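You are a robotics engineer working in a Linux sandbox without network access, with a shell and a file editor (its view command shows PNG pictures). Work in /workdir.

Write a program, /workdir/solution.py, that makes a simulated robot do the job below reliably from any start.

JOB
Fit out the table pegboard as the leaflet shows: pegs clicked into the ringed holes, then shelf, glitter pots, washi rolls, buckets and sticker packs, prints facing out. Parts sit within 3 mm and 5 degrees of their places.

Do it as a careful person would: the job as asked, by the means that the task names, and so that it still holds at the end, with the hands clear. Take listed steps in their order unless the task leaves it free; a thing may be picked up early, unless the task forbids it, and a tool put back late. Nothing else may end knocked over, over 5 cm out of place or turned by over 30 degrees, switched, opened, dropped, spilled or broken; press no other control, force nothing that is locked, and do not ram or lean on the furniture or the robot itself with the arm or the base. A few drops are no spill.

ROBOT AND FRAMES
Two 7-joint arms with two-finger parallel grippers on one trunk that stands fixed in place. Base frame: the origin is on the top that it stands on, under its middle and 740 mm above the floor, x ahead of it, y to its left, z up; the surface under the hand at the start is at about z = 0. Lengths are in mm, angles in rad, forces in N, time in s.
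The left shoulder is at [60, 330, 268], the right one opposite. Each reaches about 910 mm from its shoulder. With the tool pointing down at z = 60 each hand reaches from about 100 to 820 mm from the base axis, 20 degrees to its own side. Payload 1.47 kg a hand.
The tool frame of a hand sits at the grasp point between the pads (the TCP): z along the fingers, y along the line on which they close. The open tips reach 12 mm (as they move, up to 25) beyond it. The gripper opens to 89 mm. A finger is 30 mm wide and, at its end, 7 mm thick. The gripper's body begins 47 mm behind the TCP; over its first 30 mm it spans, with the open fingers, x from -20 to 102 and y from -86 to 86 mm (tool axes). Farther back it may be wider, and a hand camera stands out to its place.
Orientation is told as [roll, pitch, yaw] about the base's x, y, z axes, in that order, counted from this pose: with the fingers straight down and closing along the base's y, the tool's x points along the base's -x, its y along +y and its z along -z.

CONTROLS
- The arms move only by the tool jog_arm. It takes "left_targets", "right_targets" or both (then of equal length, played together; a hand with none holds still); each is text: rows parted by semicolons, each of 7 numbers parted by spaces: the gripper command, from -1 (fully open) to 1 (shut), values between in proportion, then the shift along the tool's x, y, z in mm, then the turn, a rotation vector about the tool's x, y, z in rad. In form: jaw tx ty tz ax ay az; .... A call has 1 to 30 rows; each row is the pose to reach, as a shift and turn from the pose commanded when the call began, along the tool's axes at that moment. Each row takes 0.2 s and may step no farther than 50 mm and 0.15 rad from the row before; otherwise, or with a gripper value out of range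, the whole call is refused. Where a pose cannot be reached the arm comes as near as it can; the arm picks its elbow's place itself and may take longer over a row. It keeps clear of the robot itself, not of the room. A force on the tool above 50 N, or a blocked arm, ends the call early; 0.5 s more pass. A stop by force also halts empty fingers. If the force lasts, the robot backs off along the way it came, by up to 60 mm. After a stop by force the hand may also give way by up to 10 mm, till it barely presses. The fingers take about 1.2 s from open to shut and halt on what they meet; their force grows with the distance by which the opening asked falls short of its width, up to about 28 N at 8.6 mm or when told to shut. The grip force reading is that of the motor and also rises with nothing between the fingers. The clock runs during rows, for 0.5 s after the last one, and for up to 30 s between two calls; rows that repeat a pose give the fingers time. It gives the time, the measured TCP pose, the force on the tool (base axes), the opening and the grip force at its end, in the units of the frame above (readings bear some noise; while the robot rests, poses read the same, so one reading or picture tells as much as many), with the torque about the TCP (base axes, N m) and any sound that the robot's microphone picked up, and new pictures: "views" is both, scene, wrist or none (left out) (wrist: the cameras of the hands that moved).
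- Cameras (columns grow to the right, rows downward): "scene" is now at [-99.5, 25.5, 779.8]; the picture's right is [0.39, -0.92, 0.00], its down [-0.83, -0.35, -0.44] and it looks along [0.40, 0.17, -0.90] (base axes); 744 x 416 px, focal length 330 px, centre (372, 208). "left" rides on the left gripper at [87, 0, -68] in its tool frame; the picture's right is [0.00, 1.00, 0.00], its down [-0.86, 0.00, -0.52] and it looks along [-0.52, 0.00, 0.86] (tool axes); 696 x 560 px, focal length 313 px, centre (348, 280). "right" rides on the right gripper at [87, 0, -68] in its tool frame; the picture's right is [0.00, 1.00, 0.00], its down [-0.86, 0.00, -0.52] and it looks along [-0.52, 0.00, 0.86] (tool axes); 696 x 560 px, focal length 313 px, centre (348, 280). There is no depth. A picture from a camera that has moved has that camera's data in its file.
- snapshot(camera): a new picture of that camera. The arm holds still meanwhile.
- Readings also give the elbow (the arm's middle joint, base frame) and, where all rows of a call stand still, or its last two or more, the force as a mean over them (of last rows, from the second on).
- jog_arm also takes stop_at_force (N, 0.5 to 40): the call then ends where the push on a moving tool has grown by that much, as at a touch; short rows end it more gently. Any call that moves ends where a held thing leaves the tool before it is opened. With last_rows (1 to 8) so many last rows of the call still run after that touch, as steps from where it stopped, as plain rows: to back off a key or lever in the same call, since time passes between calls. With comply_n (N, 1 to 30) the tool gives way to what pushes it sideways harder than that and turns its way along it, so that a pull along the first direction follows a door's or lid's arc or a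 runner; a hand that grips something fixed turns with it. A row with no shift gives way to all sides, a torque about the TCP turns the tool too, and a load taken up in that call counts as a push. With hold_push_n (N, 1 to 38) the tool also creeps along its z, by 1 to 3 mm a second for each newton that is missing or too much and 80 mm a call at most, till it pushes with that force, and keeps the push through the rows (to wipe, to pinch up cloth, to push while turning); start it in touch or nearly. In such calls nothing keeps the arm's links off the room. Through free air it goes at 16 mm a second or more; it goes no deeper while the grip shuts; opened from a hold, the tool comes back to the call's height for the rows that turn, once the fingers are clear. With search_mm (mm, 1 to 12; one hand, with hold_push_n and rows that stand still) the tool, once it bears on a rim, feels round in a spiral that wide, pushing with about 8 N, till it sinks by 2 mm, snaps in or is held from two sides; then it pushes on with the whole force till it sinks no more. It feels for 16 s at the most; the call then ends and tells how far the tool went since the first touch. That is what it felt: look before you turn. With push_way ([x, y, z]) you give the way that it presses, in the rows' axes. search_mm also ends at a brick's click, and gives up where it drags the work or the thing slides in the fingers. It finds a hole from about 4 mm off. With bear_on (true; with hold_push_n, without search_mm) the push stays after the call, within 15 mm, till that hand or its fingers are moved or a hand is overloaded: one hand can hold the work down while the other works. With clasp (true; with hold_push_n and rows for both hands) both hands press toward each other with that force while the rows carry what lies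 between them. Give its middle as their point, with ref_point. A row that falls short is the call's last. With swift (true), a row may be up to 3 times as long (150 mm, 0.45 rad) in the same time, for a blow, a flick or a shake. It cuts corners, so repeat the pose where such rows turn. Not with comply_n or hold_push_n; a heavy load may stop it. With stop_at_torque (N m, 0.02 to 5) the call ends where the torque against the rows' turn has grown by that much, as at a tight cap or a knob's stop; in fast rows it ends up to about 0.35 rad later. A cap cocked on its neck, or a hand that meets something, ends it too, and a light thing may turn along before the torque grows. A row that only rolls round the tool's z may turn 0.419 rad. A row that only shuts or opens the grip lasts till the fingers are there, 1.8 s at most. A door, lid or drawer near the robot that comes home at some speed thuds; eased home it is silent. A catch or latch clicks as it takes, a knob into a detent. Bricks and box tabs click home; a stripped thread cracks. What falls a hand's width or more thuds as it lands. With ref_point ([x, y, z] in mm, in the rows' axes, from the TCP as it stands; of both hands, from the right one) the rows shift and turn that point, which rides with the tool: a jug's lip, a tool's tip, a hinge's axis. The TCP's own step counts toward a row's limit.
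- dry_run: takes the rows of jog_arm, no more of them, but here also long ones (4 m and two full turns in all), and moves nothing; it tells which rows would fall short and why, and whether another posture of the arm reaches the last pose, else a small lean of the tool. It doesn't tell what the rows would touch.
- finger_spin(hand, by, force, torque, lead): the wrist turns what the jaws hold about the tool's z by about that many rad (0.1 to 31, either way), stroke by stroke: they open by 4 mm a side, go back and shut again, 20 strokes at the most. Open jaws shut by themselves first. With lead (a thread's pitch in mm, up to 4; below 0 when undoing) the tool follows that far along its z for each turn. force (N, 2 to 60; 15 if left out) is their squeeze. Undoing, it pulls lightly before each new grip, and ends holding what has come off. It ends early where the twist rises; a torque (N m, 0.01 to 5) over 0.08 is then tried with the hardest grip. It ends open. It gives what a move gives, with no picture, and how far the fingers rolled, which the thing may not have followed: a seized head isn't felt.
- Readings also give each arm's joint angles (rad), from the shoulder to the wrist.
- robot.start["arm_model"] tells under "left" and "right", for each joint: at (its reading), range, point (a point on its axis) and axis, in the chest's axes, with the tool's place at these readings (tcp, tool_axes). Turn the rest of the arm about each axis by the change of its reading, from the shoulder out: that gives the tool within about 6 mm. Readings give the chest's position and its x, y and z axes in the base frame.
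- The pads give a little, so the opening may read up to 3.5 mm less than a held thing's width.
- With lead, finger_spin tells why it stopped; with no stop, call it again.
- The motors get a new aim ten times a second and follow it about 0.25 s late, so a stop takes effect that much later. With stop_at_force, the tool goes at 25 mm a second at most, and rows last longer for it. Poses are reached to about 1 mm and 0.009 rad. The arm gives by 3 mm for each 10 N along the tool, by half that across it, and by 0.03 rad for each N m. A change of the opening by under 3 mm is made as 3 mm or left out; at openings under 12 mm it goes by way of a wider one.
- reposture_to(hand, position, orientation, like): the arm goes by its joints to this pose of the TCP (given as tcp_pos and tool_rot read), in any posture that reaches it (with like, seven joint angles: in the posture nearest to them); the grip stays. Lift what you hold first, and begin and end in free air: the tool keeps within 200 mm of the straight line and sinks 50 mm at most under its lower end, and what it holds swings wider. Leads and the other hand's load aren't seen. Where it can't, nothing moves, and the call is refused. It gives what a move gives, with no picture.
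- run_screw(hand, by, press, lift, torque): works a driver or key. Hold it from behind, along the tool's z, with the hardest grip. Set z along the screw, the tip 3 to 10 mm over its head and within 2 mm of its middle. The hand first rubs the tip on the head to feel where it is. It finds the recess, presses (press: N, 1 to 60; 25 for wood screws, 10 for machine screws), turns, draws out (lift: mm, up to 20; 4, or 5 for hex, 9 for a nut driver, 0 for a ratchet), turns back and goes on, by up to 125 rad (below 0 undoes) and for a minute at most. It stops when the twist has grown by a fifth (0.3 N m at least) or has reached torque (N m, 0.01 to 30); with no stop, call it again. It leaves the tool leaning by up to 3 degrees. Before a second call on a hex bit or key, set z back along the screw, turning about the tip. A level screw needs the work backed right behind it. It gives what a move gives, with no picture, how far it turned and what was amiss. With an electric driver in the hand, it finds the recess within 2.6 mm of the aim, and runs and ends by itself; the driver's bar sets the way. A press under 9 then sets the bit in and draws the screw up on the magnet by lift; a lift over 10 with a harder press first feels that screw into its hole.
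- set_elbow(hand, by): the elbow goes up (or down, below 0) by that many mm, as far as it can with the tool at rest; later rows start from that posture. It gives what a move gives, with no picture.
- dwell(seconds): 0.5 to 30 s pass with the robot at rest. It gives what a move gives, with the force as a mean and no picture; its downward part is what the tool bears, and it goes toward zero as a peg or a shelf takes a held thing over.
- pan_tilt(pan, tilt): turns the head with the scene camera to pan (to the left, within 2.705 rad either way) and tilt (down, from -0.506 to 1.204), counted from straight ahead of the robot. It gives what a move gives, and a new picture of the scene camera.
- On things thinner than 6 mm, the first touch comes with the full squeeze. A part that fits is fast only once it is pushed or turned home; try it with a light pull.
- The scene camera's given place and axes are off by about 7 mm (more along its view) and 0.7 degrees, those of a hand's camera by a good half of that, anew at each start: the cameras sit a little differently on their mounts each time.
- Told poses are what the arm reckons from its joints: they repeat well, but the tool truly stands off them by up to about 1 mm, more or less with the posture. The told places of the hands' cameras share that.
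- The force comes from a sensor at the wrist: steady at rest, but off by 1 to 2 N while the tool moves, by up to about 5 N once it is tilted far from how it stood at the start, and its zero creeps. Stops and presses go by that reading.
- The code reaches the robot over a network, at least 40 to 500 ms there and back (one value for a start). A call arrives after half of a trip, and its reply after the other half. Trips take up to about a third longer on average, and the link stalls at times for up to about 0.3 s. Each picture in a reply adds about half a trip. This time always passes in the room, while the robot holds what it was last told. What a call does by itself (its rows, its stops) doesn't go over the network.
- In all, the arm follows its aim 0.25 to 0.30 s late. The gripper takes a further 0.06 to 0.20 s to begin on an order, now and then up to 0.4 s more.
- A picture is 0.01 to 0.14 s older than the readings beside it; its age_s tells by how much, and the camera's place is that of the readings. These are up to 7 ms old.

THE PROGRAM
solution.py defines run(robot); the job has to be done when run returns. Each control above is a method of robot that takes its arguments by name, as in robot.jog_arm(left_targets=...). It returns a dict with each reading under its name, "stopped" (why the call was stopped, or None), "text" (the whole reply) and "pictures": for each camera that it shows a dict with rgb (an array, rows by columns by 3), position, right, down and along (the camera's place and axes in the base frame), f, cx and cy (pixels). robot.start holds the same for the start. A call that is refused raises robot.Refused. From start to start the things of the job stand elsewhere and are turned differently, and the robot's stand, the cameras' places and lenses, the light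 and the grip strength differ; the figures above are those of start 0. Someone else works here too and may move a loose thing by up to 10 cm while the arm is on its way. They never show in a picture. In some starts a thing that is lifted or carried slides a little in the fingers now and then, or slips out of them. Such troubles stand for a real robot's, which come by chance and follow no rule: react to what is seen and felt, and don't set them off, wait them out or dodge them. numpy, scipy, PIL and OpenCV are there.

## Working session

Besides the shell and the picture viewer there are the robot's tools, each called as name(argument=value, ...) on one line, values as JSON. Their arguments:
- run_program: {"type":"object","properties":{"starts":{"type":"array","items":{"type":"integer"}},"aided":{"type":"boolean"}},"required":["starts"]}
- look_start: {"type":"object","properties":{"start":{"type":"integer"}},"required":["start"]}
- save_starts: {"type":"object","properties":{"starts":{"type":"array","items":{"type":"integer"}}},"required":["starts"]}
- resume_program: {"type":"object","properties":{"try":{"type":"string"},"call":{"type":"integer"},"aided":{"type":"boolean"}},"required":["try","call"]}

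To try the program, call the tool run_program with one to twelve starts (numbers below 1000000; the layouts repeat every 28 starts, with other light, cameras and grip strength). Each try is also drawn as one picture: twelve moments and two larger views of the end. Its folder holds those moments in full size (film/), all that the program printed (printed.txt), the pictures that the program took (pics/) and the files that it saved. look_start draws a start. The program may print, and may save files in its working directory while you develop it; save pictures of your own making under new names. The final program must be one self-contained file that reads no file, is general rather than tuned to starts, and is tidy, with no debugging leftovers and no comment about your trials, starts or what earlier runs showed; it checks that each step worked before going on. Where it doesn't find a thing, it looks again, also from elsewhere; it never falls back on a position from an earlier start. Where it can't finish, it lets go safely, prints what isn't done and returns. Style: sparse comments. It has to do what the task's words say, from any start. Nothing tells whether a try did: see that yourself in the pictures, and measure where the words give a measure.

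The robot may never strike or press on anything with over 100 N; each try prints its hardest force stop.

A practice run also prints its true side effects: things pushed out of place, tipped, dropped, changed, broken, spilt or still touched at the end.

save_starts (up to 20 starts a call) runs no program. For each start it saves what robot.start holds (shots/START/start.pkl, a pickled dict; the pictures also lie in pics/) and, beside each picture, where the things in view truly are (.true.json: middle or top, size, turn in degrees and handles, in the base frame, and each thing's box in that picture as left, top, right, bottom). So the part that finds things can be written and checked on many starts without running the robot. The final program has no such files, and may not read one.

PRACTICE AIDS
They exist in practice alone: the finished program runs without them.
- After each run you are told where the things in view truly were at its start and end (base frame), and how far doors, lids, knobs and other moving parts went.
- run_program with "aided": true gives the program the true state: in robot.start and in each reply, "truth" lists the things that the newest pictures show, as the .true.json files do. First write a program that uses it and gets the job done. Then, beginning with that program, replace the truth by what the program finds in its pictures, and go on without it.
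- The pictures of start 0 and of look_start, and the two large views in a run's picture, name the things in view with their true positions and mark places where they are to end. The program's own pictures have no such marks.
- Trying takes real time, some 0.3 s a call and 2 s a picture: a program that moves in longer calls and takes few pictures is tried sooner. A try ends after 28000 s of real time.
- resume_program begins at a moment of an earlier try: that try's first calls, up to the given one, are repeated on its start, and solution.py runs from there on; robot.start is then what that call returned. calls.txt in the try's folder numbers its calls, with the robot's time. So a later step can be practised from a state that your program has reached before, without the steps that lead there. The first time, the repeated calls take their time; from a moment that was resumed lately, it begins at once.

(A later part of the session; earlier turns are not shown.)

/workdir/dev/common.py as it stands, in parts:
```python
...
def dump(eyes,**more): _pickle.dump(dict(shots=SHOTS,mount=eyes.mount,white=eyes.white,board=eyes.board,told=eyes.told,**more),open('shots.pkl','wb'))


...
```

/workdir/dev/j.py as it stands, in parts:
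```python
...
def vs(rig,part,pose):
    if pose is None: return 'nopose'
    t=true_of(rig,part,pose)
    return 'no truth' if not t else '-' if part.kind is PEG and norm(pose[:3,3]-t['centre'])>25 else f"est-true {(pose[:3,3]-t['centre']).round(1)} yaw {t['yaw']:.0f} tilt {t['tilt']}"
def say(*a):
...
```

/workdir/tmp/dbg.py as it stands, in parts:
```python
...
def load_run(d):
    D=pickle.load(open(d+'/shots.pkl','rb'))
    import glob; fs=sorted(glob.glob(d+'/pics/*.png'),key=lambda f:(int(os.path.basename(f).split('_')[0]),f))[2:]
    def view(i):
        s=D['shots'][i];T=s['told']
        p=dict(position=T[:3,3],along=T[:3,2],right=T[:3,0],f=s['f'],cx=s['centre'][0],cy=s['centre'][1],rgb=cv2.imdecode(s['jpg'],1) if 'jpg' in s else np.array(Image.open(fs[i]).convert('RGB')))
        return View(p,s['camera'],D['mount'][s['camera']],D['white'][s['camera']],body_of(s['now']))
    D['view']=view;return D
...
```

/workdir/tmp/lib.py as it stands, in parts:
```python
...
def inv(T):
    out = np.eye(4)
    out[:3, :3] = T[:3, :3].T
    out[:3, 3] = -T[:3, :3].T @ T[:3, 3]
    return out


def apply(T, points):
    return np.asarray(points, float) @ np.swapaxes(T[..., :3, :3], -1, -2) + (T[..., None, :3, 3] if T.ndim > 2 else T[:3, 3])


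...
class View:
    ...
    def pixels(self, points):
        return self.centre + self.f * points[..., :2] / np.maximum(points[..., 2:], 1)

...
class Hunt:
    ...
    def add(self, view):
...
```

run_program(starts=[253,254,255,256,257,258,259,260,261,262], aided=true)

```text
start 253: the program ran to its end; ended at 996 s after 454 calls; force stops 0; side effects: none; picture: runs/032_start253/film.png
truly, at the start (base frame, mm): pot shelf middle [216.0, 476.0, 15.0], turned -168.0 degrees; gold glitter pot middle [499.0, 265.0, 22.0], turned -165.0 degrees; pink glitter pot middle [335.0, 325.0, 28.0], turned 90.0 degrees; blue glitter pot middle [443.0, 350.0, 28.0], turned -141.0 degrees; black dotted washi roll middle [181.0, -233.0, 8.0], turned 152.0 degrees; pink dotted washi roll middle [109.0, -118.0, 8.0], turned 42.0 degrees; teal dotted washi roll middle [265.0, -127.0, 14.0], turned 24.0 degrees; teal mini bucket middle [326.0, -236.0, 54.0], turned -68.0 degrees; red mini bucket middle [358.0, -91.0, 54.0], turned -54.0 degrees; star sticker pack middle [445.0, -195.0, 53.0], turned -90.0 degrees; dot sticker pack middle [445.0, -85.0, 53.0], turned -90.0 degrees; beech peg middle [360.0, 490.0, 49.0], turned 90.0 degrees; beech peg middle [360.0, 445.0, 49.0], turned 90.0 degrees; beech peg middle [360.0, 400.0, 49.0], turned 90.0 degrees; beech peg middle [405.0, 490.0, 49.0], turned 90.0 degrees; beech peg middle [405.0, 445.0, 49.0], turned 90.0 degrees
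truly, at the end (base frame, mm): gold glitter pot middle [153.0, 60.0, 22.0], turned -48.0 degrees; pink glitter pot middle [275.0, 61.0, 15.0], turned -90.0 degrees; blue glitter pot middle [241.0, 150.0, 22.0], turned 102.0 degrees; black dotted washi roll middle [181.0, -233.0, 8.0], turned 152.0 degrees; pink dotted washi roll middle [109.0, -118.0, 8.0], turned 42.0 degrees; teal dotted washi roll middle [265.0, -127.0, 14.0], turned 24.0 degrees; teal mini bucket middle [326.0, -236.0, 54.0], turned -68.0 degrees; red mini bucket middle [358.0, -91.0, 54.0], turned -54.0 degrees; star sticker pack middle [445.0, -195.0, 53.0], turned -90.0 degrees; dot sticker pack middle [445.0, -85.0, 53.0], turned -90.0 degrees; beech peg middle [360.0, 490.0, 49.0], turned 90.0 degrees; beech peg middle [360.0, 445.0, 49.0], turned 90.0 degrees; beech peg middle [360.0, 400.0, 49.0], turned 90.0 degrees; beech peg middle [405.0, 490.0, 49.0], turned 90.0 degrees; beech peg middle [405.0, 445.0, 49.0], turned 90.0 degrees; beech peg middle [405.0, 400.0, 49.0], turned 90.0 degrees
Stopped: dev end.
Not done: peg 1 (what it rests on is not in place).
Not done: peg 2 (what it rests on is not in place).
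Not done: peg 3 (what it rests on is not in place).
Not done: peg 4 (what it rests on is not in place).
Not done: peg 5 (what it rests on is not in place).
Not done: peg 6 (what it rests on is not in place).
Not done: peg 7 (what it rests on is not in place).
Not done: peg 8 (what it rests on is not in place).
Not done: peg 9 (what it rests on is not in place).
Not done: shelf (what it rests on is not in place).
Not done: gold pot (what it rests on is not in place).
Not done: pink pot (what it rests on is not in place).
Not done: blue pot (what it rests on is not in place).
Not done: black roll (what it rests on is not in place).
Not done: pink roll (what it rests on is not in place).
Not done: teal roll (what it rests on is not in place).
Not done: teal bucket (what it rests on is not in place).
Not done: red bucket (what it rests on is not in place).
Not done: star pack (what it rests on is not in place).
Not done: dot pack (what it rests on is not in place).

start 254: the program ran to its end; ended at 672 s after 298 calls; force stops 0; side effects: none; picture: runs/032_start254/film.png
truly, at the start (base frame, mm): pot shelf middle [202.0, 104.0, 15.0], turned 20.0 degrees; gold glitter pot middle [450.0, 115.0, 28.0], turned 90.0 degrees; pink glitter pot middle [310.0, 237.0, 28.0], turned 2.0 degrees; blue glitter pot middle [390.0, 115.0, 28.0], turned 90.0 degrees; black dotted washi roll middle [280.0, -360.0, 14.0], turned -146.0 degrees; pink dotted washi roll middle [153.0, -228.0, 8.0], turned -68.0 degrees; teal dotted washi roll middle [143.0, -441.0, 8.0], turned 96.0 degrees; teal mini bucket middle [366.0, -443.0, 54.0], turned 167.0 degrees; red mini bucket middle [345.0, -242.0, 54.0], turned 26.0 degrees; star sticker pack middle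 [445.0, -395.0, 53.0], turned -90.0 degrees; dot sticker pack middle [445.0, -285.0, 53.0], turned -90.0 degrees; beech peg middle [354.0, 279.0, 49.0], turned 90.0 degrees; beech peg middle [355.0, 234.0, 49.0], turned 90.0 degrees; beech peg middle [355.0, 189.0, 49.0], turned 90.0 degrees; beech peg middle [399.0, 280.0, 49.0], turned 90.0 degrees; beech peg middle [400.0, 235.0, 49.0], turned 90.0 degrees
truly, at the end (base frame, mm): pot shelf middle [202.0, 104.0, 15.0], turned 20.0 degrees; gold glitter pot middle [185.0, -19.0, 15.0], turned 90.0 degrees; pink glitter pot middle [305.0, -19.0, 22.0], turned 176.0 degrees; blue glitter pot middle [213.0, -109.0, 15.0], turned 90.0 degrees; black dotted washi roll middle [280.0, -360.0, 14.0], turned -146.0 degrees; pink dotted washi roll middle [153.0, -228.0, 8.0], turned -68.0 degrees; teal mini bucket middle [366.0, -443.0, 54.0], turned 167.0 degrees; red mini bucket middle [345.0, -242.0, 54.0], turned 26.0 degrees; star sticker pack middle [445.0, -395.0, 53.0], turned -90.0 degrees; dot sticker pack middle [445.0, -285.0, 53.0], turned -90.0 degrees; beech peg middle [354.0, 279.0, 49.0], turned 90.0 degrees; beech peg middle [355.0, 234.0, 49.0], turned 90.0 degrees; beech peg middle [355.0, 189.0, 49.0], turned 90.0 degrees; beech peg middle [399.0, 280.0, 49.0], turned 90.0 degrees; beech peg middle [400.0, 235.0, 49.0], turned 90.0 degrees; beech peg middle [400.0, 190.0, 49.0], turned 90.0 degrees
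Stopped: dev end.
Not done: peg 1 (what it rests on is not in place).
Not done: peg 2 (what it rests on is not in place).
Not done: peg 3 (what it rests on is not in place).
Not done: peg 4 (what it rests on is not in place).
Not done: peg 5 (what it rests on is not in place).
Not done: peg 6 (what it rests on is not in place).
Not done: peg 7 (what it rests on is not in place).
Not done: peg 8 (what it rests on is not in place).
Not done: peg 9 (what it rests on is not in place).
Not done: shelf (what it rests on is not in place).
Not done: gold pot (what it rests on is not in place).
Not done: pink pot (what it rests on is not in place).
Not done: blue pot (what it rests on is not in place).
Not done: black roll (what it rests on is not in place).
Not done: pink roll (what it rests on is not in place).
Not done: teal roll (what it rests on is not in place).
Not done: teal bucket (what it rests on is not in place).
Not done: red bucket (what it rests on is not in place).
Not done: star pack (what it rests on is not in place).
Not done: dot pack (what it rests on is not in place).

start 255: the program ran to its end; ended at 798 s after 344 calls; force stops 0; side effects: none; picture: runs/032_start255/film.png
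truly, at the start (base frame, mm): pot shelf middle [235.0, 444.0, 16.0], turned 102.0 degrees; gold glitter pot middle [461.0, 315.0, 28.0], turned 95.0 degrees; pink glitter pot middle [336.0, 272.0, 28.0], turned 78.0 degrees; blue glitter pot middle [388.0, 281.0, 28.0], turned 9.0 degrees; black dotted washi roll middle [146.0, -213.0, 8.0], turned -37.0 degrees; pink dotted washi roll middle [184.0, -54.0, 8.0], turned -22.0 degrees; teal dotted washi roll middle [255.0, -206.0, 14.0], turned -34.0 degrees; teal mini bucket middle [370.0, -221.0, 54.0], turned 32.0 degrees; red mini bucket middle [387.0, -23.0, 54.0], turned 41.0 degrees; star sticker pack middle [446.0, -179.0, 54.0], turned -89.0 degrees; dot sticker pack middle [450.0, -68.0, 53.0], turned -89.0 degrees; beech peg middle [353.0, 472.0, 49.0], turned 95.0 degrees; beech peg middle [357.0, 427.0, 49.0], turned 95.0 degrees; beech peg middle [360.0, 382.0, 49.0], turned 95.0 degrees; beech peg middle [398.0, 475.0, 49.0], turned 95.0 degrees; beech peg middle [401.0, 430.0, 49.0], turned 95.0 degrees
truly, at the end (base frame, mm): pot shelf middle [235.0, 444.0, 16.0], turned 102.0 degrees; gold glitter pot middle [157.0, 60.0, 15.0], turned 135.0 degrees; pink glitter pot middle [391.0, 132.0, 15.0], turned 59.0 degrees; blue glitter pot middle [275.0, 89.0, 22.0], turned -86.0 degrees; black dotted washi roll middle [146.0, -213.0, 8.0], turned -37.0 degrees; pink dotted washi roll middle [184.0, -54.0, 8.0], turned -22.0 degrees; teal dotted washi roll middle [255.0, -206.0, 14.0], turned -34.0 degrees; teal mini bucket middle [370.0, -221.0, 54.0], turned 32.0 degrees; red mini bucket middle [387.0, -23.0, 54.0], turned 41.0 degrees; star sticker pack middle [446.0, -179.0, 54.0], turned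 -89.0 degrees; dot sticker pack middle [450.0, -68.0, 53.0], turned -89.0 degrees; beech peg middle [357.0, 427.0, 49.0], turned 95.0 degrees; beech peg middle [360.0, 382.0, 49.0], turned 95.0 degrees; beech peg middle [398.0, 475.0, 49.0], turned 95.0 degrees; beech peg middle [401.0, 430.0, 49.0], turned 95.0 degrees; beech peg middle [405.0, 386.0, 49.0], turned 95.0 degrees
Stopped: dev end.
Not done: peg 1 (what it rests on is not in place).
Not done: peg 2 (what it rests on is not in place).
Not done: peg 3 (what it rests on is not in place).
Not done: peg 4 (what it rests on is not in place).
Not done: peg 5 (what it rests on is not in place).
Not done: peg 6 (what it rests on is not in place).
Not done: peg 7 (what it rests on is not in place).
Not done: peg 8 (what it rests on is not in place).
Not done: peg 9 (what it rests on is not in place).
Not done: shelf (what it rests on is not in place).
Not done: gold pot (what it rests on is not in place).
Not done: pink pot (what it rests on is not in place).
Not done: blue pot (what it rests on is not in place).
Not done: black roll (what it rests on is not in place).
Not done: pink roll (what it rests on is not in place).
Not done: teal roll (what it rests on is not in place).
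Not done: teal bucket (what it rests on is not in place).
Not done: red bucket (what it rests on is not in place).
Not done: star pack (what it rests on is not in place).
Not done: dot pack (what it rests on is not in place).

start 256: the program ran to its end; ended at 824 s after 382 calls; force stops 0; side effects: none; picture: runs/032_start256/film.png
truly, at the start (base frame, mm): pot shelf middle [231.0, 47.0, 16.0], turned -123.0 degrees; gold glitter pot middle [451.0, 47.0, 28.0], turned 138.0 degrees; pink glitter pot middle [354.0, -34.0, 28.0], turned -58.0 degrees; blue glitter pot middle [400.0, 3.0, 28.0], turned 107.0 degrees; black dotted washi roll middle [286.0, -449.0, 14.0], turned -82.0 degrees; pink dotted washi roll middle [161.0, -401.0, 8.0], turned 42.0 degrees; teal dotted washi roll middle [174.0, -517.0, 8.0], turned 94.0 degrees; teal mini bucket middle [382.0, -466.0, 54.0], turned 40.0 degrees; red mini bucket middle [384.0, -365.0, 54.0], turned 70.0 degrees; star sticker pack middle [445.0, -495.0, 53.0], turned -90.0 degrees; dot sticker pack middle [445.0, -385.0, 53.0], turned -90.0 degrees; beech peg middle [318.0, 150.0, 49.0], turned 107.0 degrees; beech peg middle [331.0, 107.0, 49.0], turned 107.0 degrees; beech peg middle [345.0, 64.0, 49.0], turned 107.0 degrees; beech peg middle [361.0, 163.0, 49.0], turned 107.0 degrees; beech peg middle [374.0, 120.0, 49.0], turned 107.0 degrees
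truly, at the end (base frame, mm): pot shelf middle [231.0, 47.0, 16.0], turned -123.0 degrees; gold glitter pot middle [138.0, -198.0, 22.0], turned 123.0 degrees; pink glitter pot middle [146.0, -94.0, 15.0], turned -146.0 degrees; blue glitter pot middle [256.0, -133.0, 15.0], turned 52.0 degrees; black dotted washi roll middle [286.0, -449.0, 14.0], turned -82.0 degrees; pink dotted washi roll middle [161.0, -401.0, 8.0], turned 42.0 degrees; teal dotted washi roll middle [174.0, -517.0, 8.0], turned 94.0 degrees; teal mini bucket middle [382.0, -466.0, 54.0], turned 40.0 degrees; red mini bucket middle [384.0, -365.0, 54.0], turned 70.0 degrees; star sticker pack middle [445.0, -495.0, 53.0], turned -90.0 degrees; dot sticker pack middle [445.0, -385.0, 53.0], turned -90.0 degrees; beech peg middle [318.0, 150.0, 49.0], turned 107.0 degrees; beech peg middle [331.0, 107.0, 49.0], turned 107.0 degrees; beech peg middle [345.0, 64.0, 49.0], turned 107.0 degrees; beech peg middle [361.0, 163.0, 49.0], turned 107.0 degrees; beech peg middle [374.0, 120.0, 49.0], turned 107.0 degrees
   !! the left arm did not get through (stopped in row 6 (left hand): the held thing left the tool; the commanded pose is now the measured one) [38.06  1.21] call 381
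Stopped: dev end.
Not done: peg 1 (what it rests on is not in place).
Not done: peg 2 (what it rests on is not in place).
Not done: peg 3 (what it rests on is not in place).
Not done: peg 4 (what it rests on is not in place).
Not done: peg 5 (what it rests on is not in place).
Not done: peg 6 (what it rests on is not in place).
Not done: peg 7 (what it rests on is not in place).
Not done: peg 8 (what it rests on is not in place).
Not done: peg 9 (what it rests on is not in place).
Not done: shelf (what it rests on is not in place).
Not done: gold pot (what it rests on is not in place).
Not done: pink pot (what it rests on is not in place).
Not done: blue pot (what it rests on is not in place).
Not done: black roll (what it rests on is not in place).
Not done: pink roll (what it rests on is not in place).
Not done: teal roll (what it rests on is not in place).
Not done: teal bucket (what it rests on is not in place).
Not done: red bucket (what it rests on is not in place).
Not done: star pack (what it rests on is not in place).
Not done: dot pack (what it rests on is not in place).

start 257: the program ran to its end; ended at 802 s after 392 calls; force stops 0; side effects: none; picture: runs/032_start257/film.png
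truly, at the start (base frame, mm): pot shelf middle [240.0, 512.0, 16.0], turned 114.0 degrees; gold glitter pot middle [445.0, 385.0, 28.0], turned 134.0 degrees; pink glitter pot middle [326.0, 349.0, 28.0], turned 93.0 degrees; blue glitter pot middle [385.0, 353.0, 28.0], turned 93.0 degrees; black dotted washi roll middle [257.0, -218.0, 14.0], turned 90.0 degrees; pink dotted washi roll middle [109.0, -201.0, 8.0], turned -113.0 degrees; teal dotted washi roll middle [259.0, -70.0, 14.0], turned 84.0 degrees; teal mini bucket middle [312.0, -143.0, 54.0], turned -166.0 degrees; red mini bucket middle [395.0, -49.0, 54.0], turned 92.0 degrees; star sticker pack middle [445.0, -195.0, 53.0], turned -90.0 degrees; dot sticker pack middle [445.0, -85.0, 53.0], turned -90.0 degrees; beech peg middle [341.0, 516.0, 49.0], turned 93.0 degrees; beech peg middle [344.0, 471.0, 49.0], turned 93.0 degrees; beech peg middle [346.0, 426.0, 49.0], turned 93.0 degrees; beech peg middle [386.0, 518.0, 49.0], turned 93.0 degrees; beech peg middle [389.0, 473.0, 49.0], turned 93.0 degrees
truly, at the end (base frame, mm): pot shelf middle [240.0, 512.0, 16.0], turned 114.0 degrees; gold glitter pot middle [154.0, 62.0, 15.0], turned 134.0 degrees; pink glitter pot middle [276.0, 90.0, 22.0], turned -168.0 degrees; blue glitter pot middle [366.0, 89.0, 22.0], turned -125.0 degrees; black dotted washi roll middle [257.0, -218.0, 14.0], turned 90.0 degrees; pink dotted washi roll middle [109.0, -201.0, 8.0], turned -113.0 degrees; teal dotted washi roll middle [259.0, -70.0, 14.0], turned 84.0 degrees; teal mini bucket middle [312.0, -143.0, 54.0], turned -166.0 degrees; red mini bucket middle [395.0, -49.0, 54.0], turned 92.0 degrees; star sticker pack middle [445.0, -195.0, 53.0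], turned -90.0 degrees; dot sticker pack middle [445.0, -85.0, 53.0], turned -90.0 degrees; beech peg middle [344.0, 471.0, 49.0], turned 93.0 degrees; beech peg middle [346.0, 426.0, 49.0], turned 93.0 degrees; beech peg middle [391.0, 428.0, 49.0], turned 93.0 degrees; beech peg middle [436.0, 431.0, 49.0], turned 93.0 degrees; supply tray middle [345.0, -140.0, 11.0], turned -90.0 degrees
Stopped: dev end.
Not done: peg 1 (what it rests on is not in place).
Not done: peg 2 (what it rests on is not in place).
Not done: peg 3 (what it rests on is not in place).
Not done: peg 4 (what it rests on is not in place).
Not done: peg 5 (what it rests on is not in place).
Not done: peg 6 (what it rests on is not in place).
Not done: peg 7 (what it rests on is not in place).
Not done: peg 8 (what it rests on is not in place).
Not done: peg 9 (what it rests on is not in place).
Not done: shelf (what it rests on is not in place).
Not done: gold pot (what it rests on is not in place).
Not done: pink pot (what it rests on is not in place).
Not done: blue pot (what it rests on is not in place).
Not done: black roll (what it rests on is not in place).
Not done: pink roll (what it rests on is not in place).
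Not done: teal roll (what it rests on is not in place).
Not done: teal bucket (what it rests on is not in place).
Not done: red bucket (what it rests on is not in place).
Not done: star pack (what it rests on is not in place).
Not done: dot pack (what it rests on is not in place).

start 258: the program ran to its end; ended at 519 s after 176 calls; force stops 0; side effects: none; picture: runs/032_start258/film.png
truly, at the start (base frame, mm): pot shelf middle [163.0, 162.0, 15.0], turned 10.0 degrees; gold glitter pot middle [439.0, 131.0, 28.0], turned 28.0 degrees; pink glitter pot middle [325.0, 159.0, 28.0], turned 94.0 degrees; blue glitter pot middle [319.0, 214.0, 28.0], turned 74.0 degrees; black dotted washi roll middle [161.0, -210.0, 8.0], turned -116.0 degrees; pink dotted washi roll middle [263.0, -286.0, 14.0], turned -7.0 degrees; teal dotted washi roll middle [185.0, -287.0, 8.0], turned -16.0 degrees; teal mini bucket middle [373.0, -445.0, 54.0], turned 145.0 degrees; red mini bucket middle [385.0, -301.0, 54.0], turned 13.0 degrees; star sticker pack middle [451.0, -398.0, 53.0], turned -88.0 degrees; dot sticker pack middle [448.0, -288.0, 53.0], turned -88.0 degrees; beech peg middle [365.0, 282.0, 49.0], turned 85.0 degrees; beech peg middle [361.0, 237.0, 49.0], turned 85.0 degrees; beech peg middle [358.0, 192.0, 49.0], turned 85.0 degrees; beech peg middle [410.0, 278.0, 49.0], turned 85.0 degrees; beech peg middle [406.0, 233.0, 49.0], turned 85.0 degrees
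truly, at the end (base frame, mm): pot shelf middle [163.0, 162.0, 15.0], turned 10.0 degrees; gold glitter pot middle [156.0, 11.0, 15.0], turned -136.0 degrees; pink glitter pot middle [325.0, 159.0, 28.0], turned 94.0 degrees; blue glitter pot middle [319.0, 214.0, 28.0], turned 74.0 degrees; black dotted washi roll middle [161.0, -210.0, 8.0], turned -116.0 degrees; pink dotted washi roll middle [263.0, -286.0, 14.0], turned -7.0 degrees; teal dotted washi roll middle [185.0, -287.0, 8.0], turned -16.0 degrees; teal mini bucket middle [373.0, -445.0, 54.0], turned 145.0 degrees; red mini bucket middle [385.0, -301.0, 54.0], turned 13.0 degrees; star sticker pack middle [451.0, -398.0, 53.0], turned -88.0 degrees; dot sticker pack middle [448.0, -288.0, 53.0], turned -88.0 degrees; beech peg middle [365.0, 282.0, 49.0], turned 85.0 degrees; beech peg middle [361.0, 237.0, 49.0], turned 85.0 degrees; beech peg middle [358.0, 192.0, 49.0], turned 85.0 degrees; beech peg middle [410.0, 278.0, 49.0], turned 85.0 degrees; beech peg middle [406.0, 233.0, 49.0], turned 85.0 degrees
Stopped: dev end.
Not done: peg 1 (what it rests on is not in place).
Not done: peg 2 (what it rests on is not in place).
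Not done: peg 3 (what it rests on is not in place).
Not done: peg 4 (what it rests on is not in place).
Not done: peg 5 (what it rests on is not in place).
Not done: peg 6 (what it rests on is not in place).
Not done: peg 7 (what it rests on is not in place).
Not done: peg 8 (what it rests on is not in place).
Not done: peg 9 (what it rests on is not in place).
Not done: shelf (what it rests on is not in place).
Not done: gold pot (what it rests on is not in place).
Not done: pink pot (what it rests on is not in place).
Not done: blue pot (what it rests on is not in place).
Not done: black roll (what it rests on is not in place).
Not done: pink roll (what it rests on is not in place).
Not done: teal roll (what it rests on is not in place).
Not done: teal bucket (what it rests on is not in place).
Not done: red bucket (what it rests on is not in place).
Not done: star pack (what it rests on is not in place).
Not done: dot pack (what it rests on is not in place).

start 259: the program ran to its end; ended at 890 s after 360 calls; force stops 0; side effects: none; picture: runs/032_start259/film.png
truly, at the start (base frame, mm): pot shelf middle [197.0, 257.0, 15.0], turned 76.0 degrees; gold glitter pot middle [395.0, 58.0, 28.0], turned 94.0 degrees; pink glitter pot middle [281.0, 24.0, 28.0], turned -26.0 degrees; blue glitter pot middle [248.0, 85.0, 28.0], turned 14.0 degrees; black dotted washi roll middle [212.0, -397.0, 14.0], turned 157.0 degrees; pink dotted washi roll middle [187.0, -290.0, 14.0], turned 146.0 degrees; teal mini bucket middle [326.0, -407.0, 54.0], turned 123.0 degrees; red mini bucket middle [288.0, -308.0, 54.0], turned 71.0 degrees; star sticker pack middle [395.0, -445.0, 53.0], turned -90.0 degrees; dot sticker pack middle [395.0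, -335.0, 53.0], turned -90.0 degrees; beech peg middle [290.0, 216.0, 49.0], turned 94.0 degrees; beech peg middle [293.0, 171.0, 49.0], turned 94.0 degrees; beech peg middle [296.0, 126.0, 49.0], turned 94.0 degrees; beech peg middle [335.0, 219.0, 49.0], turned 94.0 degrees; beech peg middle [338.0, 174.0, 49.0], turned 94.0 degrees; beech peg middle [341.0, 129.0, 49.0], turned 94.0 degrees
truly, at the end (base frame, mm): pot shelf middle [197.0, 257.0, 15.0], turned 76.0 degrees; gold glitter pot middle [195.0, -101.0, 15.0], turned 90.0 degrees; pink glitter pot middle [316.0, -100.0, 22.0], turned 42.0 degrees; blue glitter pot middle [225.0, 79.0, 21.0], turned -135.0 degrees; pink dotted washi roll middle [187.0, -290.0, 14.0], turned 146.0 degrees; teal dotted washi roll middle [110.0, -454.0, 8.0], turned -69.0 degrees; teal mini bucket middle [326.0, -407.0, 54.0], turned 123.0 degrees; red mini bucket middle [288.0, -308.0, 54.0], turned 71.0 degrees; star sticker pack middle [395.0, -445.0, 53.0], turned -90.0 degrees; dot sticker pack middle [395.0, -335.0, 53.0], turned -90.0 degrees; beech peg middle [290.0, 216.0, 49.0], turned 94.0 degrees; beech peg middle [293.0, 171.0, 49.0], turned 94.0 degrees; beech peg middle [296.0, 126.0, 49.0], turned 94.0 degrees; beech peg middle [335.0, 219.0, 49.0], turned 94.0 degrees; beech peg middle [338.0, 174.0, 49.0], turned 94.0 degrees; beech peg middle [341.0, 129.0, 49.0], turned 94.0 degrees
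Stopped: dev end.
Not done: peg 1 (what it rests on is not in place).
Not done: peg 2 (what it rests on is not in place).
Not done: peg 3 (what it rests on is not in place).
Not done: peg 4 (what it rests on is not in place).
Not done: peg 5 (what it rests on is not in place).
Not done: peg 6 (what it rests on is not in place).
Not done: peg 7 (what it rests on is not in place).
Not done: peg 8 (what it rests on is not in place).
Not done: peg 9 (what it rests on is not in place).
Not done: shelf (what it rests on is not in place).
Not done: gold pot (what it rests on is not in place).
Not done: pink pot (what it rests on is not in place).
Not done: blue pot (what it rests on is not in place).
Not done: black roll (what it rests on is not in place).
Not done: pink roll (what it rests on is not in place).
Not done: teal roll (what it rests on is not in place).
Not done: teal bucket (what it rests on is not in place).
Not done: red bucket (what it rests on is not in place).
Not done: star pack (what it rests on is not in place).
Not done: dot pack (what it rests on is not in place).

start 260: the program ran to its end; ended at 947 s after 417 calls; force stops 0; side effects: none; picture: runs/032_start260/film.png
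truly, at the start (base frame, mm): pot shelf middle [236.0, 535.0, 16.0], turned -81.0 degrees; gold glitter pot middle [449.0, 399.0, 28.0], turned 72.0 degrees; pink glitter pot middle [393.0, 381.0, 28.0], turned 52.0 degrees; blue glitter pot middle [304.0, 456.0, 28.0], turned 94.0 degrees; black dotted washi roll middle [243.0, -2.0, 14.0], turned -139.0 degrees; pink dotted washi roll middle [129.0, -116.0, 8.0], turned 39.0 degrees; teal dotted washi roll middle [80.0, 97.0, 8.0], turned -172.0 degrees; teal mini bucket middle [367.0, -92.0, 54.0], turned 134.0 degrees; red mini bucket middle [347.0, 58.0, 54.0], turned -41.0 degrees; star sticker pack middle [445.0, -95.0, 53.0], turned -90.0 degrees; dot sticker pack middle [445.0, 15.0, 53.0], turned -90.0 degrees; beech peg middle [348.0, 573.0, 49.0], turned 94.0 degrees; beech peg middle [351.0, 528.0, 49.0], turned 94.0 degrees; beech peg middle [354.0, 483.0, 49.0], turned 94.0 degrees; beech peg middle [393.0, 576.0, 49.0], turned 94.0 degrees; beech peg middle [396.0, 531.0, 49.0], turned 94.0 degrees
truly, at the end (base frame, mm): pot shelf middle [236.0, 535.0, 16.0], turned -81.0 degrees; gold glitter pot middle [154.0, 11.0, 22.0], turned -104.0 degrees; pink glitter pot middle [274.0, 160.0, 22.0], turned -102.0 degrees; blue glitter pot middle [366.0, 190.0, 15.0], turned 0.0 degrees; black dotted washi roll middle [243.0, -2.0, 14.0], turned -139.0 degrees; pink dotted washi roll middle [129.0, -116.0, 8.0], turned 39.0 degrees; teal dotted washi roll middle [80.0, 97.0, 8.0], turned -172.0 degrees; teal mini bucket middle [367.0, -92.0, 54.0], turned 134.0 degrees; red mini bucket middle [347.0, 58.0, 54.0], turned -41.0 degrees; star sticker pack middle [445.0, -95.0, 53.0], turned -90.0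 degrees; dot sticker pack middle [445.0, 15.0, 53.0], turned -90.0 degrees; peg tray middle [339.0, 482.0, 12.0], turned -86.0 degrees; supply tray middle [345.0, -40.0, 11.0], turned -90.0 degrees
Stopped: dev end.
Not done: peg 1 (what it rests on is not in place).
Not done: peg 2 (what it rests on is not in place).
Not done: peg 3 (what it rests on is not in place).
Not done: peg 4 (what it rests on is not in place).
Not done: peg 5 (what it rests on is not in place).
Not done: peg 6 (what it rests on is not in place).
Not done: peg 7 (what it rests on is not in place).
Not done: peg 8 (what it rests on is not in place).
Not done: peg 9 (what it rests on is not in place).
Not done: shelf (what it rests on is not in place).
Not done: gold pot (what it rests on is not in place).
Not done: pink pot (what it rests on is not in place).
Not done: blue pot (what it rests on is not in place).
Not done: black roll (what it rests on is not in place).
Not done: pink roll (what it rests on is not in place).
Not done: teal roll (what it rests on is not in place).
Not done: teal bucket (what it rests on is not in place).
Not done: red bucket (what it rests on is not in place).
Not done: star pack (what it rests on is not in place).
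Not done: dot pack (what it rests on is not in place).

start 261: the program ran to its end; ended at 900 s after 414 calls; force stops 0; side effects: none; picture: runs/032_start261/film.png
truly, at the start (base frame, mm): pot shelf middle [159.0, 617.0, 15.0], turned -36.0 degrees; gold glitter pot middle [301.0, 605.0, 28.0], turned 83.0 degrees; pink glitter pot middle [367.0, 535.0, 28.0], turned 122.0 degrees; blue glitter pot middle [445.0, 529.0, 28.0], turned 46.0 degrees; black dotted washi roll middle [289.0, 95.0, 14.0], turned 133.0 degrees; pink dotted washi roll middle [111.0, 133.0, 8.0], turned 44.0 degrees; teal dotted washi roll middle [101.0, 16.0, 8.0], turned -142.0 degrees; teal mini bucket middle [377.0, 49.0, 54.0], turned 101.0 degrees; red mini bucket middle [378.0, 138.0, 54.0], turned -33.0 degrees; star sticker pack middle [445.0, 5.0, 53.0], turned -90.0 degrees; dot sticker pack middle [445.0, 115.0, 53.0], turned -90.0 degrees; beech peg middle [320.0, 708.0, 49.0], turned 101.0 degrees; beech peg middle [329.0, 664.0, 49.0], turned 101.0 degrees; beech peg middle [337.0, 620.0, 49.0], turned 101.0 degrees; beech peg middle [364.0, 717.0, 49.0], turned 101.0 degrees; beech peg middle [373.0, 673.0, 49.0], turned 101.0 degrees
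truly, at the end (base frame, mm): pot shelf middle [159.0, 617.0, 15.0], turned -36.0 degrees; gold glitter pot middle [156.0, -39.0, 15.0], turned -180.0 degrees; pink glitter pot middle [275.0, 20.0, 28.0], turned 109.0 degrees; blue glitter pot middle [156.0, 80.0, 22.0], turned -109.0 degrees; black dotted washi roll middle [289.0, 95.0, 14.0], turned 133.0 degrees; pink dotted washi roll middle [111.0, 133.0, 8.0], turned 44.0 degrees; teal dotted washi roll middle [101.0, 16.0, 8.0], turned -142.0 degrees; teal mini bucket middle [377.0, 49.0, 54.0], turned 101.0 degrees; red mini bucket middle [378.0, 138.0, 54.0], turned -33.0 degrees; star sticker pack middle [445.0, 5.0, 53.0], turned -90.0 degrees; dot sticker pack middle [445.0, 115.0, 53.0], turned -90.0 degrees; supply tray middle [345.0, 60.0, 11.0], turned -90.0 degrees; folded teal t-shirt middle [340.0, -301.0, 10.0], turned -91.0 degrees; folded teal t-shirt middle [330.0, -305.0, 31.0], turned -89.0 degrees
Stopped: dev end.
Not done: peg 1 (what it rests on is not in place).
Not done: peg 2 (what it rests on is not in place).
Not done: peg 3 (what it rests on is not in place).
Not done: peg 4 (what it rests on is not in place).
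Not done: peg 5 (what it rests on is not in place).
Not done: peg 6 (what it rests on is not in place).
Not done: peg 7 (what it rests on is not in place).
Not done: peg 8 (what it rests on is not in place).
Not done: peg 9 (what it rests on is not in place).
Not done: shelf (what it rests on is not in place).
Not done: gold pot (what it rests on is not in place).
Not done: pink pot (what it rests on is not in place).
Not done: blue pot (what it rests on is not in place).
Not done: black roll (what it rests on is not in place).
Not done: pink roll (what it rests on is not in place).
Not done: teal roll (what it rests on is not in place).
Not done: teal bucket (what it rests on is not in place).
Not done: red bucket (what it rests on is not in place).
Not done: star pack (what it rests on is not in place).
Not done: dot pack (what it rests on is not in place).

start 262: the program ran to its end; ended at 1114 s after 467 calls; force stops 0; side effects: none; picture: runs/032_start262/film.png
truly, at the start (base frame, mm): pot shelf middle [233.0, 624.0, 15.0], turned -64.0 degrees; gold glitter pot middle [458.0, 436.0, 28.0], turned 87.0 degrees; pink glitter pot middle [306.0, 486.0, 28.0], turned -115.0 degrees; blue glitter pot middle [398.0, 439.0, 28.0], turned 87.0 degrees; black dotted washi roll middle [136.0, -160.0, 8.0], turned -45.0 degrees; pink dotted washi roll middle [237.0, 42.0, 14.0], turned -152.0 degrees; teal dotted washi roll middle [124.0, 59.0, 8.0], turned 129.0 degrees; teal mini bucket middle [386.0, -106.0, 54.0], turned -152.0 degrees; red mini bucket middle [350.0, 31.0, 54.0], turned -23.0 degrees; star sticker pack middle [445.0, -95.0, 53.0], turned -90.0 degrees; dot sticker pack middle [445.0, 15.0, 53.0], turned -90.0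 degrees; beech peg middle [373.0, 606.0, 49.0], turned 86.0 degrees; beech peg middle [370.0, 561.0, 49.0], turned 86.0 degrees; beech peg middle [367.0, 516.0, 49.0], turned 86.0 degrees; beech peg middle [417.0, 603.0, 49.0], turned 86.0 degrees; beech peg middle [415.0, 559.0, 49.0], turned 86.0 degrees
truly, at the end (base frame, mm): pot shelf middle [233.0, 624.0, 15.0], turned -64.0 degrees; gold glitter pot middle [154.0, -20.0, 22.0], turned 177.0 degrees; pink glitter pot middle [274.0, -48.0, 28.0], turned -154.0 degrees; blue glitter pot middle [275.0, 160.0, 22.0], turned -124.0 degrees; black dotted washi roll middle [136.0, -160.0, 8.0], turned -45.0 degrees; pink dotted washi roll middle [237.0, 42.0, 14.0], turned -152.0 degrees; teal dotted washi roll middle [124.0, 59.0, 8.0], turned 129.0 degrees; teal mini bucket middle [386.0, -106.0, 54.0], turned -152.0 degrees; red mini bucket middle [350.0, 31.0, 54.0], turned -23.0 degrees; star sticker pack middle [445.0, -95.0, 53.0], turned -90.0 degrees; dot sticker pack middle [445.0, 15.0, 53.0], turned -90.0 degrees; beech peg middle [415.0, 559.0, 49.0], turned 86.0 degrees; beech peg middle [412.0, 514.0, 49.0], turned 86.0 degrees; beech peg middle [462.0, 601.0, 49.0], turned 86.0 degrees; beech peg middle [459.0, 556.0, 49.0], turned 86.0 degrees; beech peg middle [457.0, 511.0, 49.0], turned 86.0 degrees
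Stopped: dev end.
Not done: peg 1 (what it rests on is not in place).
Not done: peg 2 (what it rests on is not in place).
Not done: peg 3 (what it rests on is not in place).
Not done: peg 4 (what it rests on is not in place).
Not done: peg 5 (what it rests on is not in place).
Not done: peg 6 (what it rests on is not in place).
Not done: peg 7 (what it rests on is not in place).
Not done: peg 8 (what it rests on is not in place).
Not done: peg 9 (what it rests on is not in place).
Not done: shelf (what it rests on is not in place).
Not done: gold pot (what it rests on is not in place).
Not done: pink pot (what it rests on is not in place).
Not done: blue pot (what it rests on is not in place).
Not done: black roll (what it rests on is not in place).
Not done: pink roll (what it rests on is not in place).
Not done: teal roll (what it rests on is not in place).
Not done: teal bucket (what it rests on is not in place).
Not done: red bucket (what it rests on is not in place).
Not done: star pack (what it rests on is not in place).
Not done: dot pack (what it rests on is not in place).
```

```bash
cd /workdir; grep -h -c 'no restage' runs/032_*/log.txt | xargs; grep '!trouble' runs/032_*/log.txt | grep -v 'no place to look' | cut -c1-170; grep -h 'no place' runs/032_*/log.txt | wc -l; grep lidviews runs/032_*/log.txt | sed 's/runs.032_start//; s/.log.txt:>>>   lidviews//; s/v[0-9lr,]* //; s/est-true//' | awk '{$1=$1};1' | sed -E 's/\] \[[^]]*\] \[/] [/' | cut -c1-100 | head -80
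```

```text
1 2 1 1 1 0 2 1 1 0
runs/032_start253/log.txt:>>>   !trouble dev end _fit
runs/032_start254/log.txt:>>>   !trouble dev end _fit
runs/032_start255/log.txt:>>>   !trouble the fingers missed it fail
runs/032_start255/log.txt:>>>   !trouble dev end _fit
runs/032_start256/log.txt:>>>   !trouble the arm can't follow fail
runs/032_start256/log.txt:>>>   !trouble the left arm did not get through (stopped in row 6 (left hand): the held thing left the tool; the commanded pose is now the measu
runs/032_start256/log.txt:>>>   !trouble the left arm did not get through (stopped in row 6 (left hand): the held thing left the tool; the commanded pose is now the measu
runs/032_start256/log.txt:>>>   !trouble dev end _fit
runs/032_start257/log.txt:>>>   !trouble dev end _fit
runs/032_start258/log.txt:>>>   !trouble it was not where it had been pick
runs/032_start258/log.txt:>>>   !trouble the arm can't follow fail
runs/032_start258/log.txt:>>>   !trouble no clear way for the arm route
runs/032_start258/log.txt:>>>   !trouble no clear way for the arm fail
runs/032_start258/log.txt:>>>   !trouble no clear way for the arm route
runs/032_start258/log.txt:>>>   !trouble no clear way for the arm fail
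runs/032_start258/log.txt:>>>   !trouble no clear way for the arm route
runs/032_start258/log.txt:>>>   !trouble no clear way for the arm fail
runs/032_start258/log.txt:>>>   !trouble no clear way for the arm route
runs/032_start258/log.txt:>>>   !trouble no clear way for the arm fail
runs/032_start258/log.txt:>>>   !trouble no clear way for the arm route
runs/032_start258/log.txt:>>>   !trouble no clear way for the arm route
runs/032_start258/log.txt:>>>   !trouble no clear way for the arm route
runs/032_start258/log.txt:>>>   !trouble no clear way for the arm route
runs/032_start258/log.txt:>>>   !trouble no clear way for the arm route
runs/032_start258/log.txt:>>>   !trouble no clear way for the arm route
runs/032_start258/log.txt:>>>   !trouble no clear way for the arm route
runs/032_start258/log.txt:>>>   !trouble no clear way for the arm route
runs/032_start258/log.txt:>>>   !trouble no clear way for the arm route
runs/032_start258/log.txt:>>>   !trouble no clear way for the arm route
runs/032_start258/log.txt:>>>   !trouble no clear way for the arm route
runs/032_start258/log.txt:>>>   !trouble no clear way for the arm route
runs/032_start258/log.txt:>>>   !trouble no clear way for the arm route
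runs/032_start258/log.txt:>>>   !trouble no clear way for the arm route
runs/032_start258/log.txt:>>>   !trouble no clear way for the arm route
runs/032_start258/log.txt:>>>   !trouble no clear way for the arm route
runs/032_start258/log.txt:>>>   !trouble no clear way for the arm route
runs/032_start258/log.txt:>>>   !trouble no clear way for the arm route
runs/032_start258/log.txt:>>>   !trouble no clear way for the arm route
runs/032_start258/log.txt:>>>   !trouble no clear way for the arm fail
runs/032_start258/log.txt:>>>   !trouble no clear way for the arm route
runs/032_start258/log.txt:>>>   !trouble no clear way for the arm fail
runs/032_start258/log.txt:>>>   !trouble no clear way for the arm route
runs/032_start258/log.txt:>>>   !trouble no clear way for the arm route
runs/032_start258/log.txt:>>>   !trouble no clear way for the arm route
runs/032_start258/log.txt:>>>   !trouble no clear way for the arm route
runs/032_start258/log.txt:>>>   !trouble no clear way for the arm route
runs/032_start258/log.txt:>>>   !trouble no clear way for the arm route
runs/032_start258/log.txt:>>>   !trouble no clear way for the arm route
runs/032_start258/log.txt:>>>   !trouble no clear way for the arm route
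runs/032_start258/log.txt:>>>   !trouble no clear way for the arm route
runs/032_start258/log.txt:>>>   !trouble no clear way for the arm route
runs/032_start258/log.txt:>>>   !trouble no clear way for the arm route
runs/032_start258/log.txt:>>>   !trouble no clear way for the arm route
runs/032_start258/log.txt:>>>   !trouble no clear way for the arm route
runs/032_start258/log.txt:>>>   !trouble no clear way for the arm route
runs/032_start258/log.txt:>>>   !trouble no clear way for the arm route
runs/032_start258/log.txt:>>>   !trouble no clear way for the arm route
runs/032_start258/log.txt:>>>   !trouble no clear way for the arm route
runs/032_start258/log.txt:>>>   !trouble no clear way for the arm route
runs/032_start258/log.txt:>>>   !trouble no clear way for the arm route
runs/032_start258/log.txt:>>>   !trouble no clear way for the arm route
runs/032_start258/log.txt:>>>   !trouble no clear way for the arm route
runs/032_start258/log.txt:>>>   !trouble no clear way for the arm route
runs/032_start258/log.txt:>>>   !trouble no clear way for the arm route
runs/032_start258/log.txt:>>>   !trouble no clear way for the arm route
runs/032_start258/log.txt:>>>   !trouble no clear way for the arm route
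runs/032_start258/log.txt:>>>   !trouble no clear way for the arm route
runs/032_start258/log.txt:>>>   !trouble dev end _fit
runs/032_start259/log.txt:>>>   !trouble no clear way for the arm route
runs/032_start259/log.txt:>>>   !trouble dev end _fit
runs/032_start260/log.txt:>>>   !trouble dev end _fit
runs/032_start261/log.txt:>>>   !trouble dev end _fit
runs/032_start262/log.txt:>>>   !trouble dev end _fit
10
253 gold pot up [139, 140, 139] [1.4 0.7 0.1] yaw -165 tilt 0
253 gold pot lying [141, 140, 140, 143, 142, 141] [ 0.5 0.8 -0. ] yaw -180 tilt 90
253 gold pot down [143, 141, 142, 142] [-0. 0.4 -1.3] yaw -48 tilt 180
253 pink pot up [139, 139, 140] [ 0.1 1. -0.1] yaw 90 tilt 0
253 pink pot lying [141, 142, 142, 142, 142, 143] [ 0.6 -0.3 -0. ] yaw -90 tilt 90
253 blue pot up [139, 140, 139] [ 0.6 1. -0.2] yaw -141 tilt 0
253 blue pot lying [142, 142, 141, 142, 143, 143] [-0.8 0.7 -0. ] yaw 90 tilt 90
253 blue pot down [138, 140, 141, 139] [-0.3 0.3 0. ] yaw 102 tilt 180
254 gold pot up [142, 141, 142] [ 0.3 -0. -0.2] yaw 90 tilt 0
254 gold pot lying [143, 143, 144, 144, 144, 145] [-0.9 1.1 0. ] yaw 90 tilt 90
254 pink pot up [192, 141, 141] [-0.1 0. -0.1] yaw 2 tilt 0
254 pink pot lying [145, 143, 144, 144, 145, 145] [-1.3 1.2 0. ] yaw -135 tilt 90
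254 pink pot down [143, 142, 143, 143] [-1.9 0.6 -0. ] yaw 176 tilt 180
254 blue pot up [141, 142, 141] [ 0.8 -0.3 0. ] yaw 90 tilt 0
254 blue pot lying [143, 144, 142, 144, 144, 144] [-1. 0.3 -0. ] yaw 90 tilt 90
255 gold pot up [136, 135, 136] [-0.6 -1.9 0.1] yaw 95 tilt 0
255 gold pot lying [137, 138, 138, 137, 137, 138] [-0.8 -0.5 0. ] yaw 135 tilt 90
255 pink pot up [136, 136, 135] [ 0.6 -1.4 -0.1] yaw 78 tilt 0
255 pink pot lying [140, 136, 140, 138, 140, 138] [-1.4 -0.3 -0. ] yaw -89 tilt 90
255 blue pot up [136, 135, 136] [-0.3 -1.9 0.3] yaw 9 tilt 0
255 blue pot lying [137, 139, 138, 139, 138, 138] [-0.7 -0.9 -0. ] yaw 136 tilt 90
255 blue pot down [138, 135, 136, 135] [-1.2 -0.7 -0. ] yaw -86 tilt 180
256 gold pot up [133, 185, 134] [-0.3 -0.1 -0.1] yaw 138 tilt 0
256 gold pot lying [139, 141, 140, 142, 140, 142] [-0.9 -1.7 -0. ] yaw 45 tilt 90
256 gold pot down [137, 137, 138, 138] [15. 77.7 -0.1] yaw 123 tilt 180
256 pink pot up [138, 137, 138] [-2.5 -1.1 -0.1] yaw -58 tilt 0
256 pink pot lying [138, 138, 137, 137, 138, 139] [8.3 3.8 2.3] yaw -146 tilt 90
256 blue pot up [137, 138, 138] [-1.4 -0.8 -0.2] yaw 107 tilt 0
256 blue pot lying [138, 139, 138, 138, 137, 138] [-1.2 -2. -0. ] yaw 45 tilt 90
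257 gold pot up [140, 143, 142] [-0.1 -1.4 0. ] yaw 134 tilt 0
257 gold pot lying [145, 145, 143, 146, 143, 143] [0.3 0.3 0. ] yaw 134 tilt 90
257 pink pot up [143, 141, 142] [-0.2 -1.4 0. ] yaw 93 tilt 0
257 pink pot lying [144, 144, 145, 144, 144, 145] [ 1. -0.5 0. ] yaw 135 tilt 90
257 pink pot down [144, 143, 144, 143] [0. 0.2 0. ] yaw -168 tilt 180
257 blue pot up [142, 140, 143] [ 1.3 -1.9 0. ] yaw 93 tilt 0
257 blue pot lying [144, 143, 143, 145, 143, 144] [-0.7 -0. 0. ] yaw 0 tilt 90
257 blue pot down [144, 143, 141, 143] [ 0.6 -0.1 0.9] yaw -125 tilt 180
258 gold pot up [145, 145, 147] [65.6 34.5 -0.1] yaw 26 tilt 0
258 gold pot lying [147, 146, 145, 148, 147, 146] [-0.9 -0.3 -0. ] yaw -135 tilt 90
259 gold pot up [146, 145, 145] [ 0.3 -0.1 -0. ] yaw 94 tilt 0
259 gold pot lying [136, 136, 137, 136, 136, 136] [-0.7 -0.8 0. ] yaw 90 tilt 90
259 pink pot up [135, 134, 135] [-1.3 -1. -0.1] yaw -26 tilt 0
259 pink pot lying [133, 137, 137, 135, 136, 138] [ 0.2 0.5 -0. ] yaw 0 tilt 90
259 pink pot down [133, 138, 135, 135] [-1.2 0.5 -0. ] yaw 42 tilt 180
259 blue pot up [143, 145, 144] [-0.5 0.5 -0.2] yaw 14 tilt 0
259 blue pot lying [147, 146, 147, 146, 147, 147] [-0.4 0.5 -0. ] yaw -135 tilt 90
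260 gold pot up [144, 144, 144] [ 0.3 -0.5 0.1] yaw 72 tilt 0
260 gold pot lying [146, 146, 146, 147, 146, 145] [ 0.5 -0.1 0. ] yaw -90 tilt 90
260 gold pot down [143, 144, 143, 143] [ 0.3 -0.2 -0. ] yaw -104 tilt 180
260 pink pot up [144, 144, 144] [ 0.4 -0.3 0.2] yaw 52 tilt 0
260 pink pot lying [145, 145, 145, 145, 145, 145] [0. 0.5 0. ] yaw -89 tilt 90
260 pink pot down [143, 143, 144, 143] [-0.1 0.3 -0. ] yaw -102 tilt 180
260 blue pot up [145, 144, 145] [ 0.4 0. -0. ] yaw 94 tilt 0
260 blue pot lying [146, 145, 146, 146, 146, 146] [ 0.5 -0.2 0. ] yaw 0 tilt 90
261 gold pot up [140, 139, 140] [-0.7 0.2 0.1] yaw 83 tilt 0
261 gold pot lying [139, 140, 140, 140, 140, 139] [ 0.2 1.1 -0. ] yaw -180 tilt 90
261 pink pot up [141, 139, 140] [-0.8 0. 0.1] yaw 122 tilt 0
261 pink pot lying [140, 142, 142, 140, 140, 142] [-0.3 0.6 -0. ] yaw 46 tilt 90
261 pink pot down [139, 139, 139, 139] [ 0.2 -0.1 -0. ] yaw 109 tilt 180
261 blue pot up [139, 142, 140] [0.6 0.6 0.3] yaw 46 tilt 0
261 blue pot lying [142, 141, 141, 143, 143, 142] [-0.5 -0.2 -0. ] yaw 0 tilt 90
261 blue pot down [141, 141, 140, 140] [-0.4 0.2 0. ] yaw -109 tilt 180
262 gold pot up [146, 145, 146] [-0.3 -0.5 -0.1] yaw 87 tilt 0
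262 gold pot lying [149, 149, 150, 151, 151, 150] [-0.7 0.3 -0. ] yaw -180 tilt 90
262 gold pot down [149, 149, 150, 150] [-0.3 0.2 0. ] yaw 177 tilt 180
262 pink pot up [144, 146, 147] [ 0.2 -0.1 0.1] yaw -115 tilt 0
262 pink pot lying [150, 151, 150, 151, 151, 151] [-0.4 0.1 -0. ] yaw 0 tilt 90
262 pink pot down [148, 146, 148, 147] [-0.8 -0.8 -0. ] yaw -154 tilt 180
262 blue pot up [147, 146, 146] [-0.1 -0. 0.5] yaw 87 tilt 0
262 blue pot lying [148, 147, 147, 147, 148, 147] [-0.4 -0.3 -0. ] yaw -91 tilt 90
262 blue pot down [144, 144, 145, 144] [ 0.2 -0. 0. ] yaw -124 tilt 180
```

```bash
cd /workdir && cat > tmp/lidset2.py <<'E'
import sys,glob,pickle,gc; sys.path.insert(0,'tmp')
from dbg import *
out=[]
for d in sorted(sum((glob.glob(f'runs/{R}_start*') for R in sys.argv[2:]),[])):
    D=load_run(d); seen=set()
    for v,sh in enumerate(D['shots']):
        for m in sh.get('marks',[]):
            if m['what']!='lid' or tuple(m['views']) in seen: continue
            seen.add(tuple(m['views']))
            t=[t for t in D['shots'][m['views'][-1]]['truth'] if m['name'].split()[0]+' glit' in t['name']][0]
            vs=[]
            for n,P in zip(m['views'],m['poses']):
                V=D['view'](n); V.pose=P
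                p=apply(inv(P),np.array(t['centre'],float)); uv=V.pixels(p); h=int(36*V.f/max(p[2]-25,30))+8
                x0,y0=np.maximum((uv-h)//4*4,0).astype(int); x1,y1=np.minimum(uv+h,V.size).astype(int)
                if x1-x0<12 or y1-y0<12: continue
                vs.append(dict(n=n,camera=V.camera,pose=P,f=V.f,centre=V.centre,size=V.size,x0=x0,y0=y0,rgb=V.rgb[y0:y1,x0:x1].copy(),body_depth=V.body_depth.astype(np.float16),white=D['white'][V.camera]))
            out.append(dict(run=d[5:],label=m['label'],colour=m['name'].split()[0],pose=m['pose'],tilt=t['tilt'],true=np.array(t['centre'],float),views=vs))
    del D; gc.collect()
print(len(out)); pickle.dump(out,open(f'tmp/lid_{sys.argv[1]}.pkl','wb'))
E
OMP_NUM_THREADS=1 timeout 500 python tmp/lidset2.py c 032
```

```text
71
```

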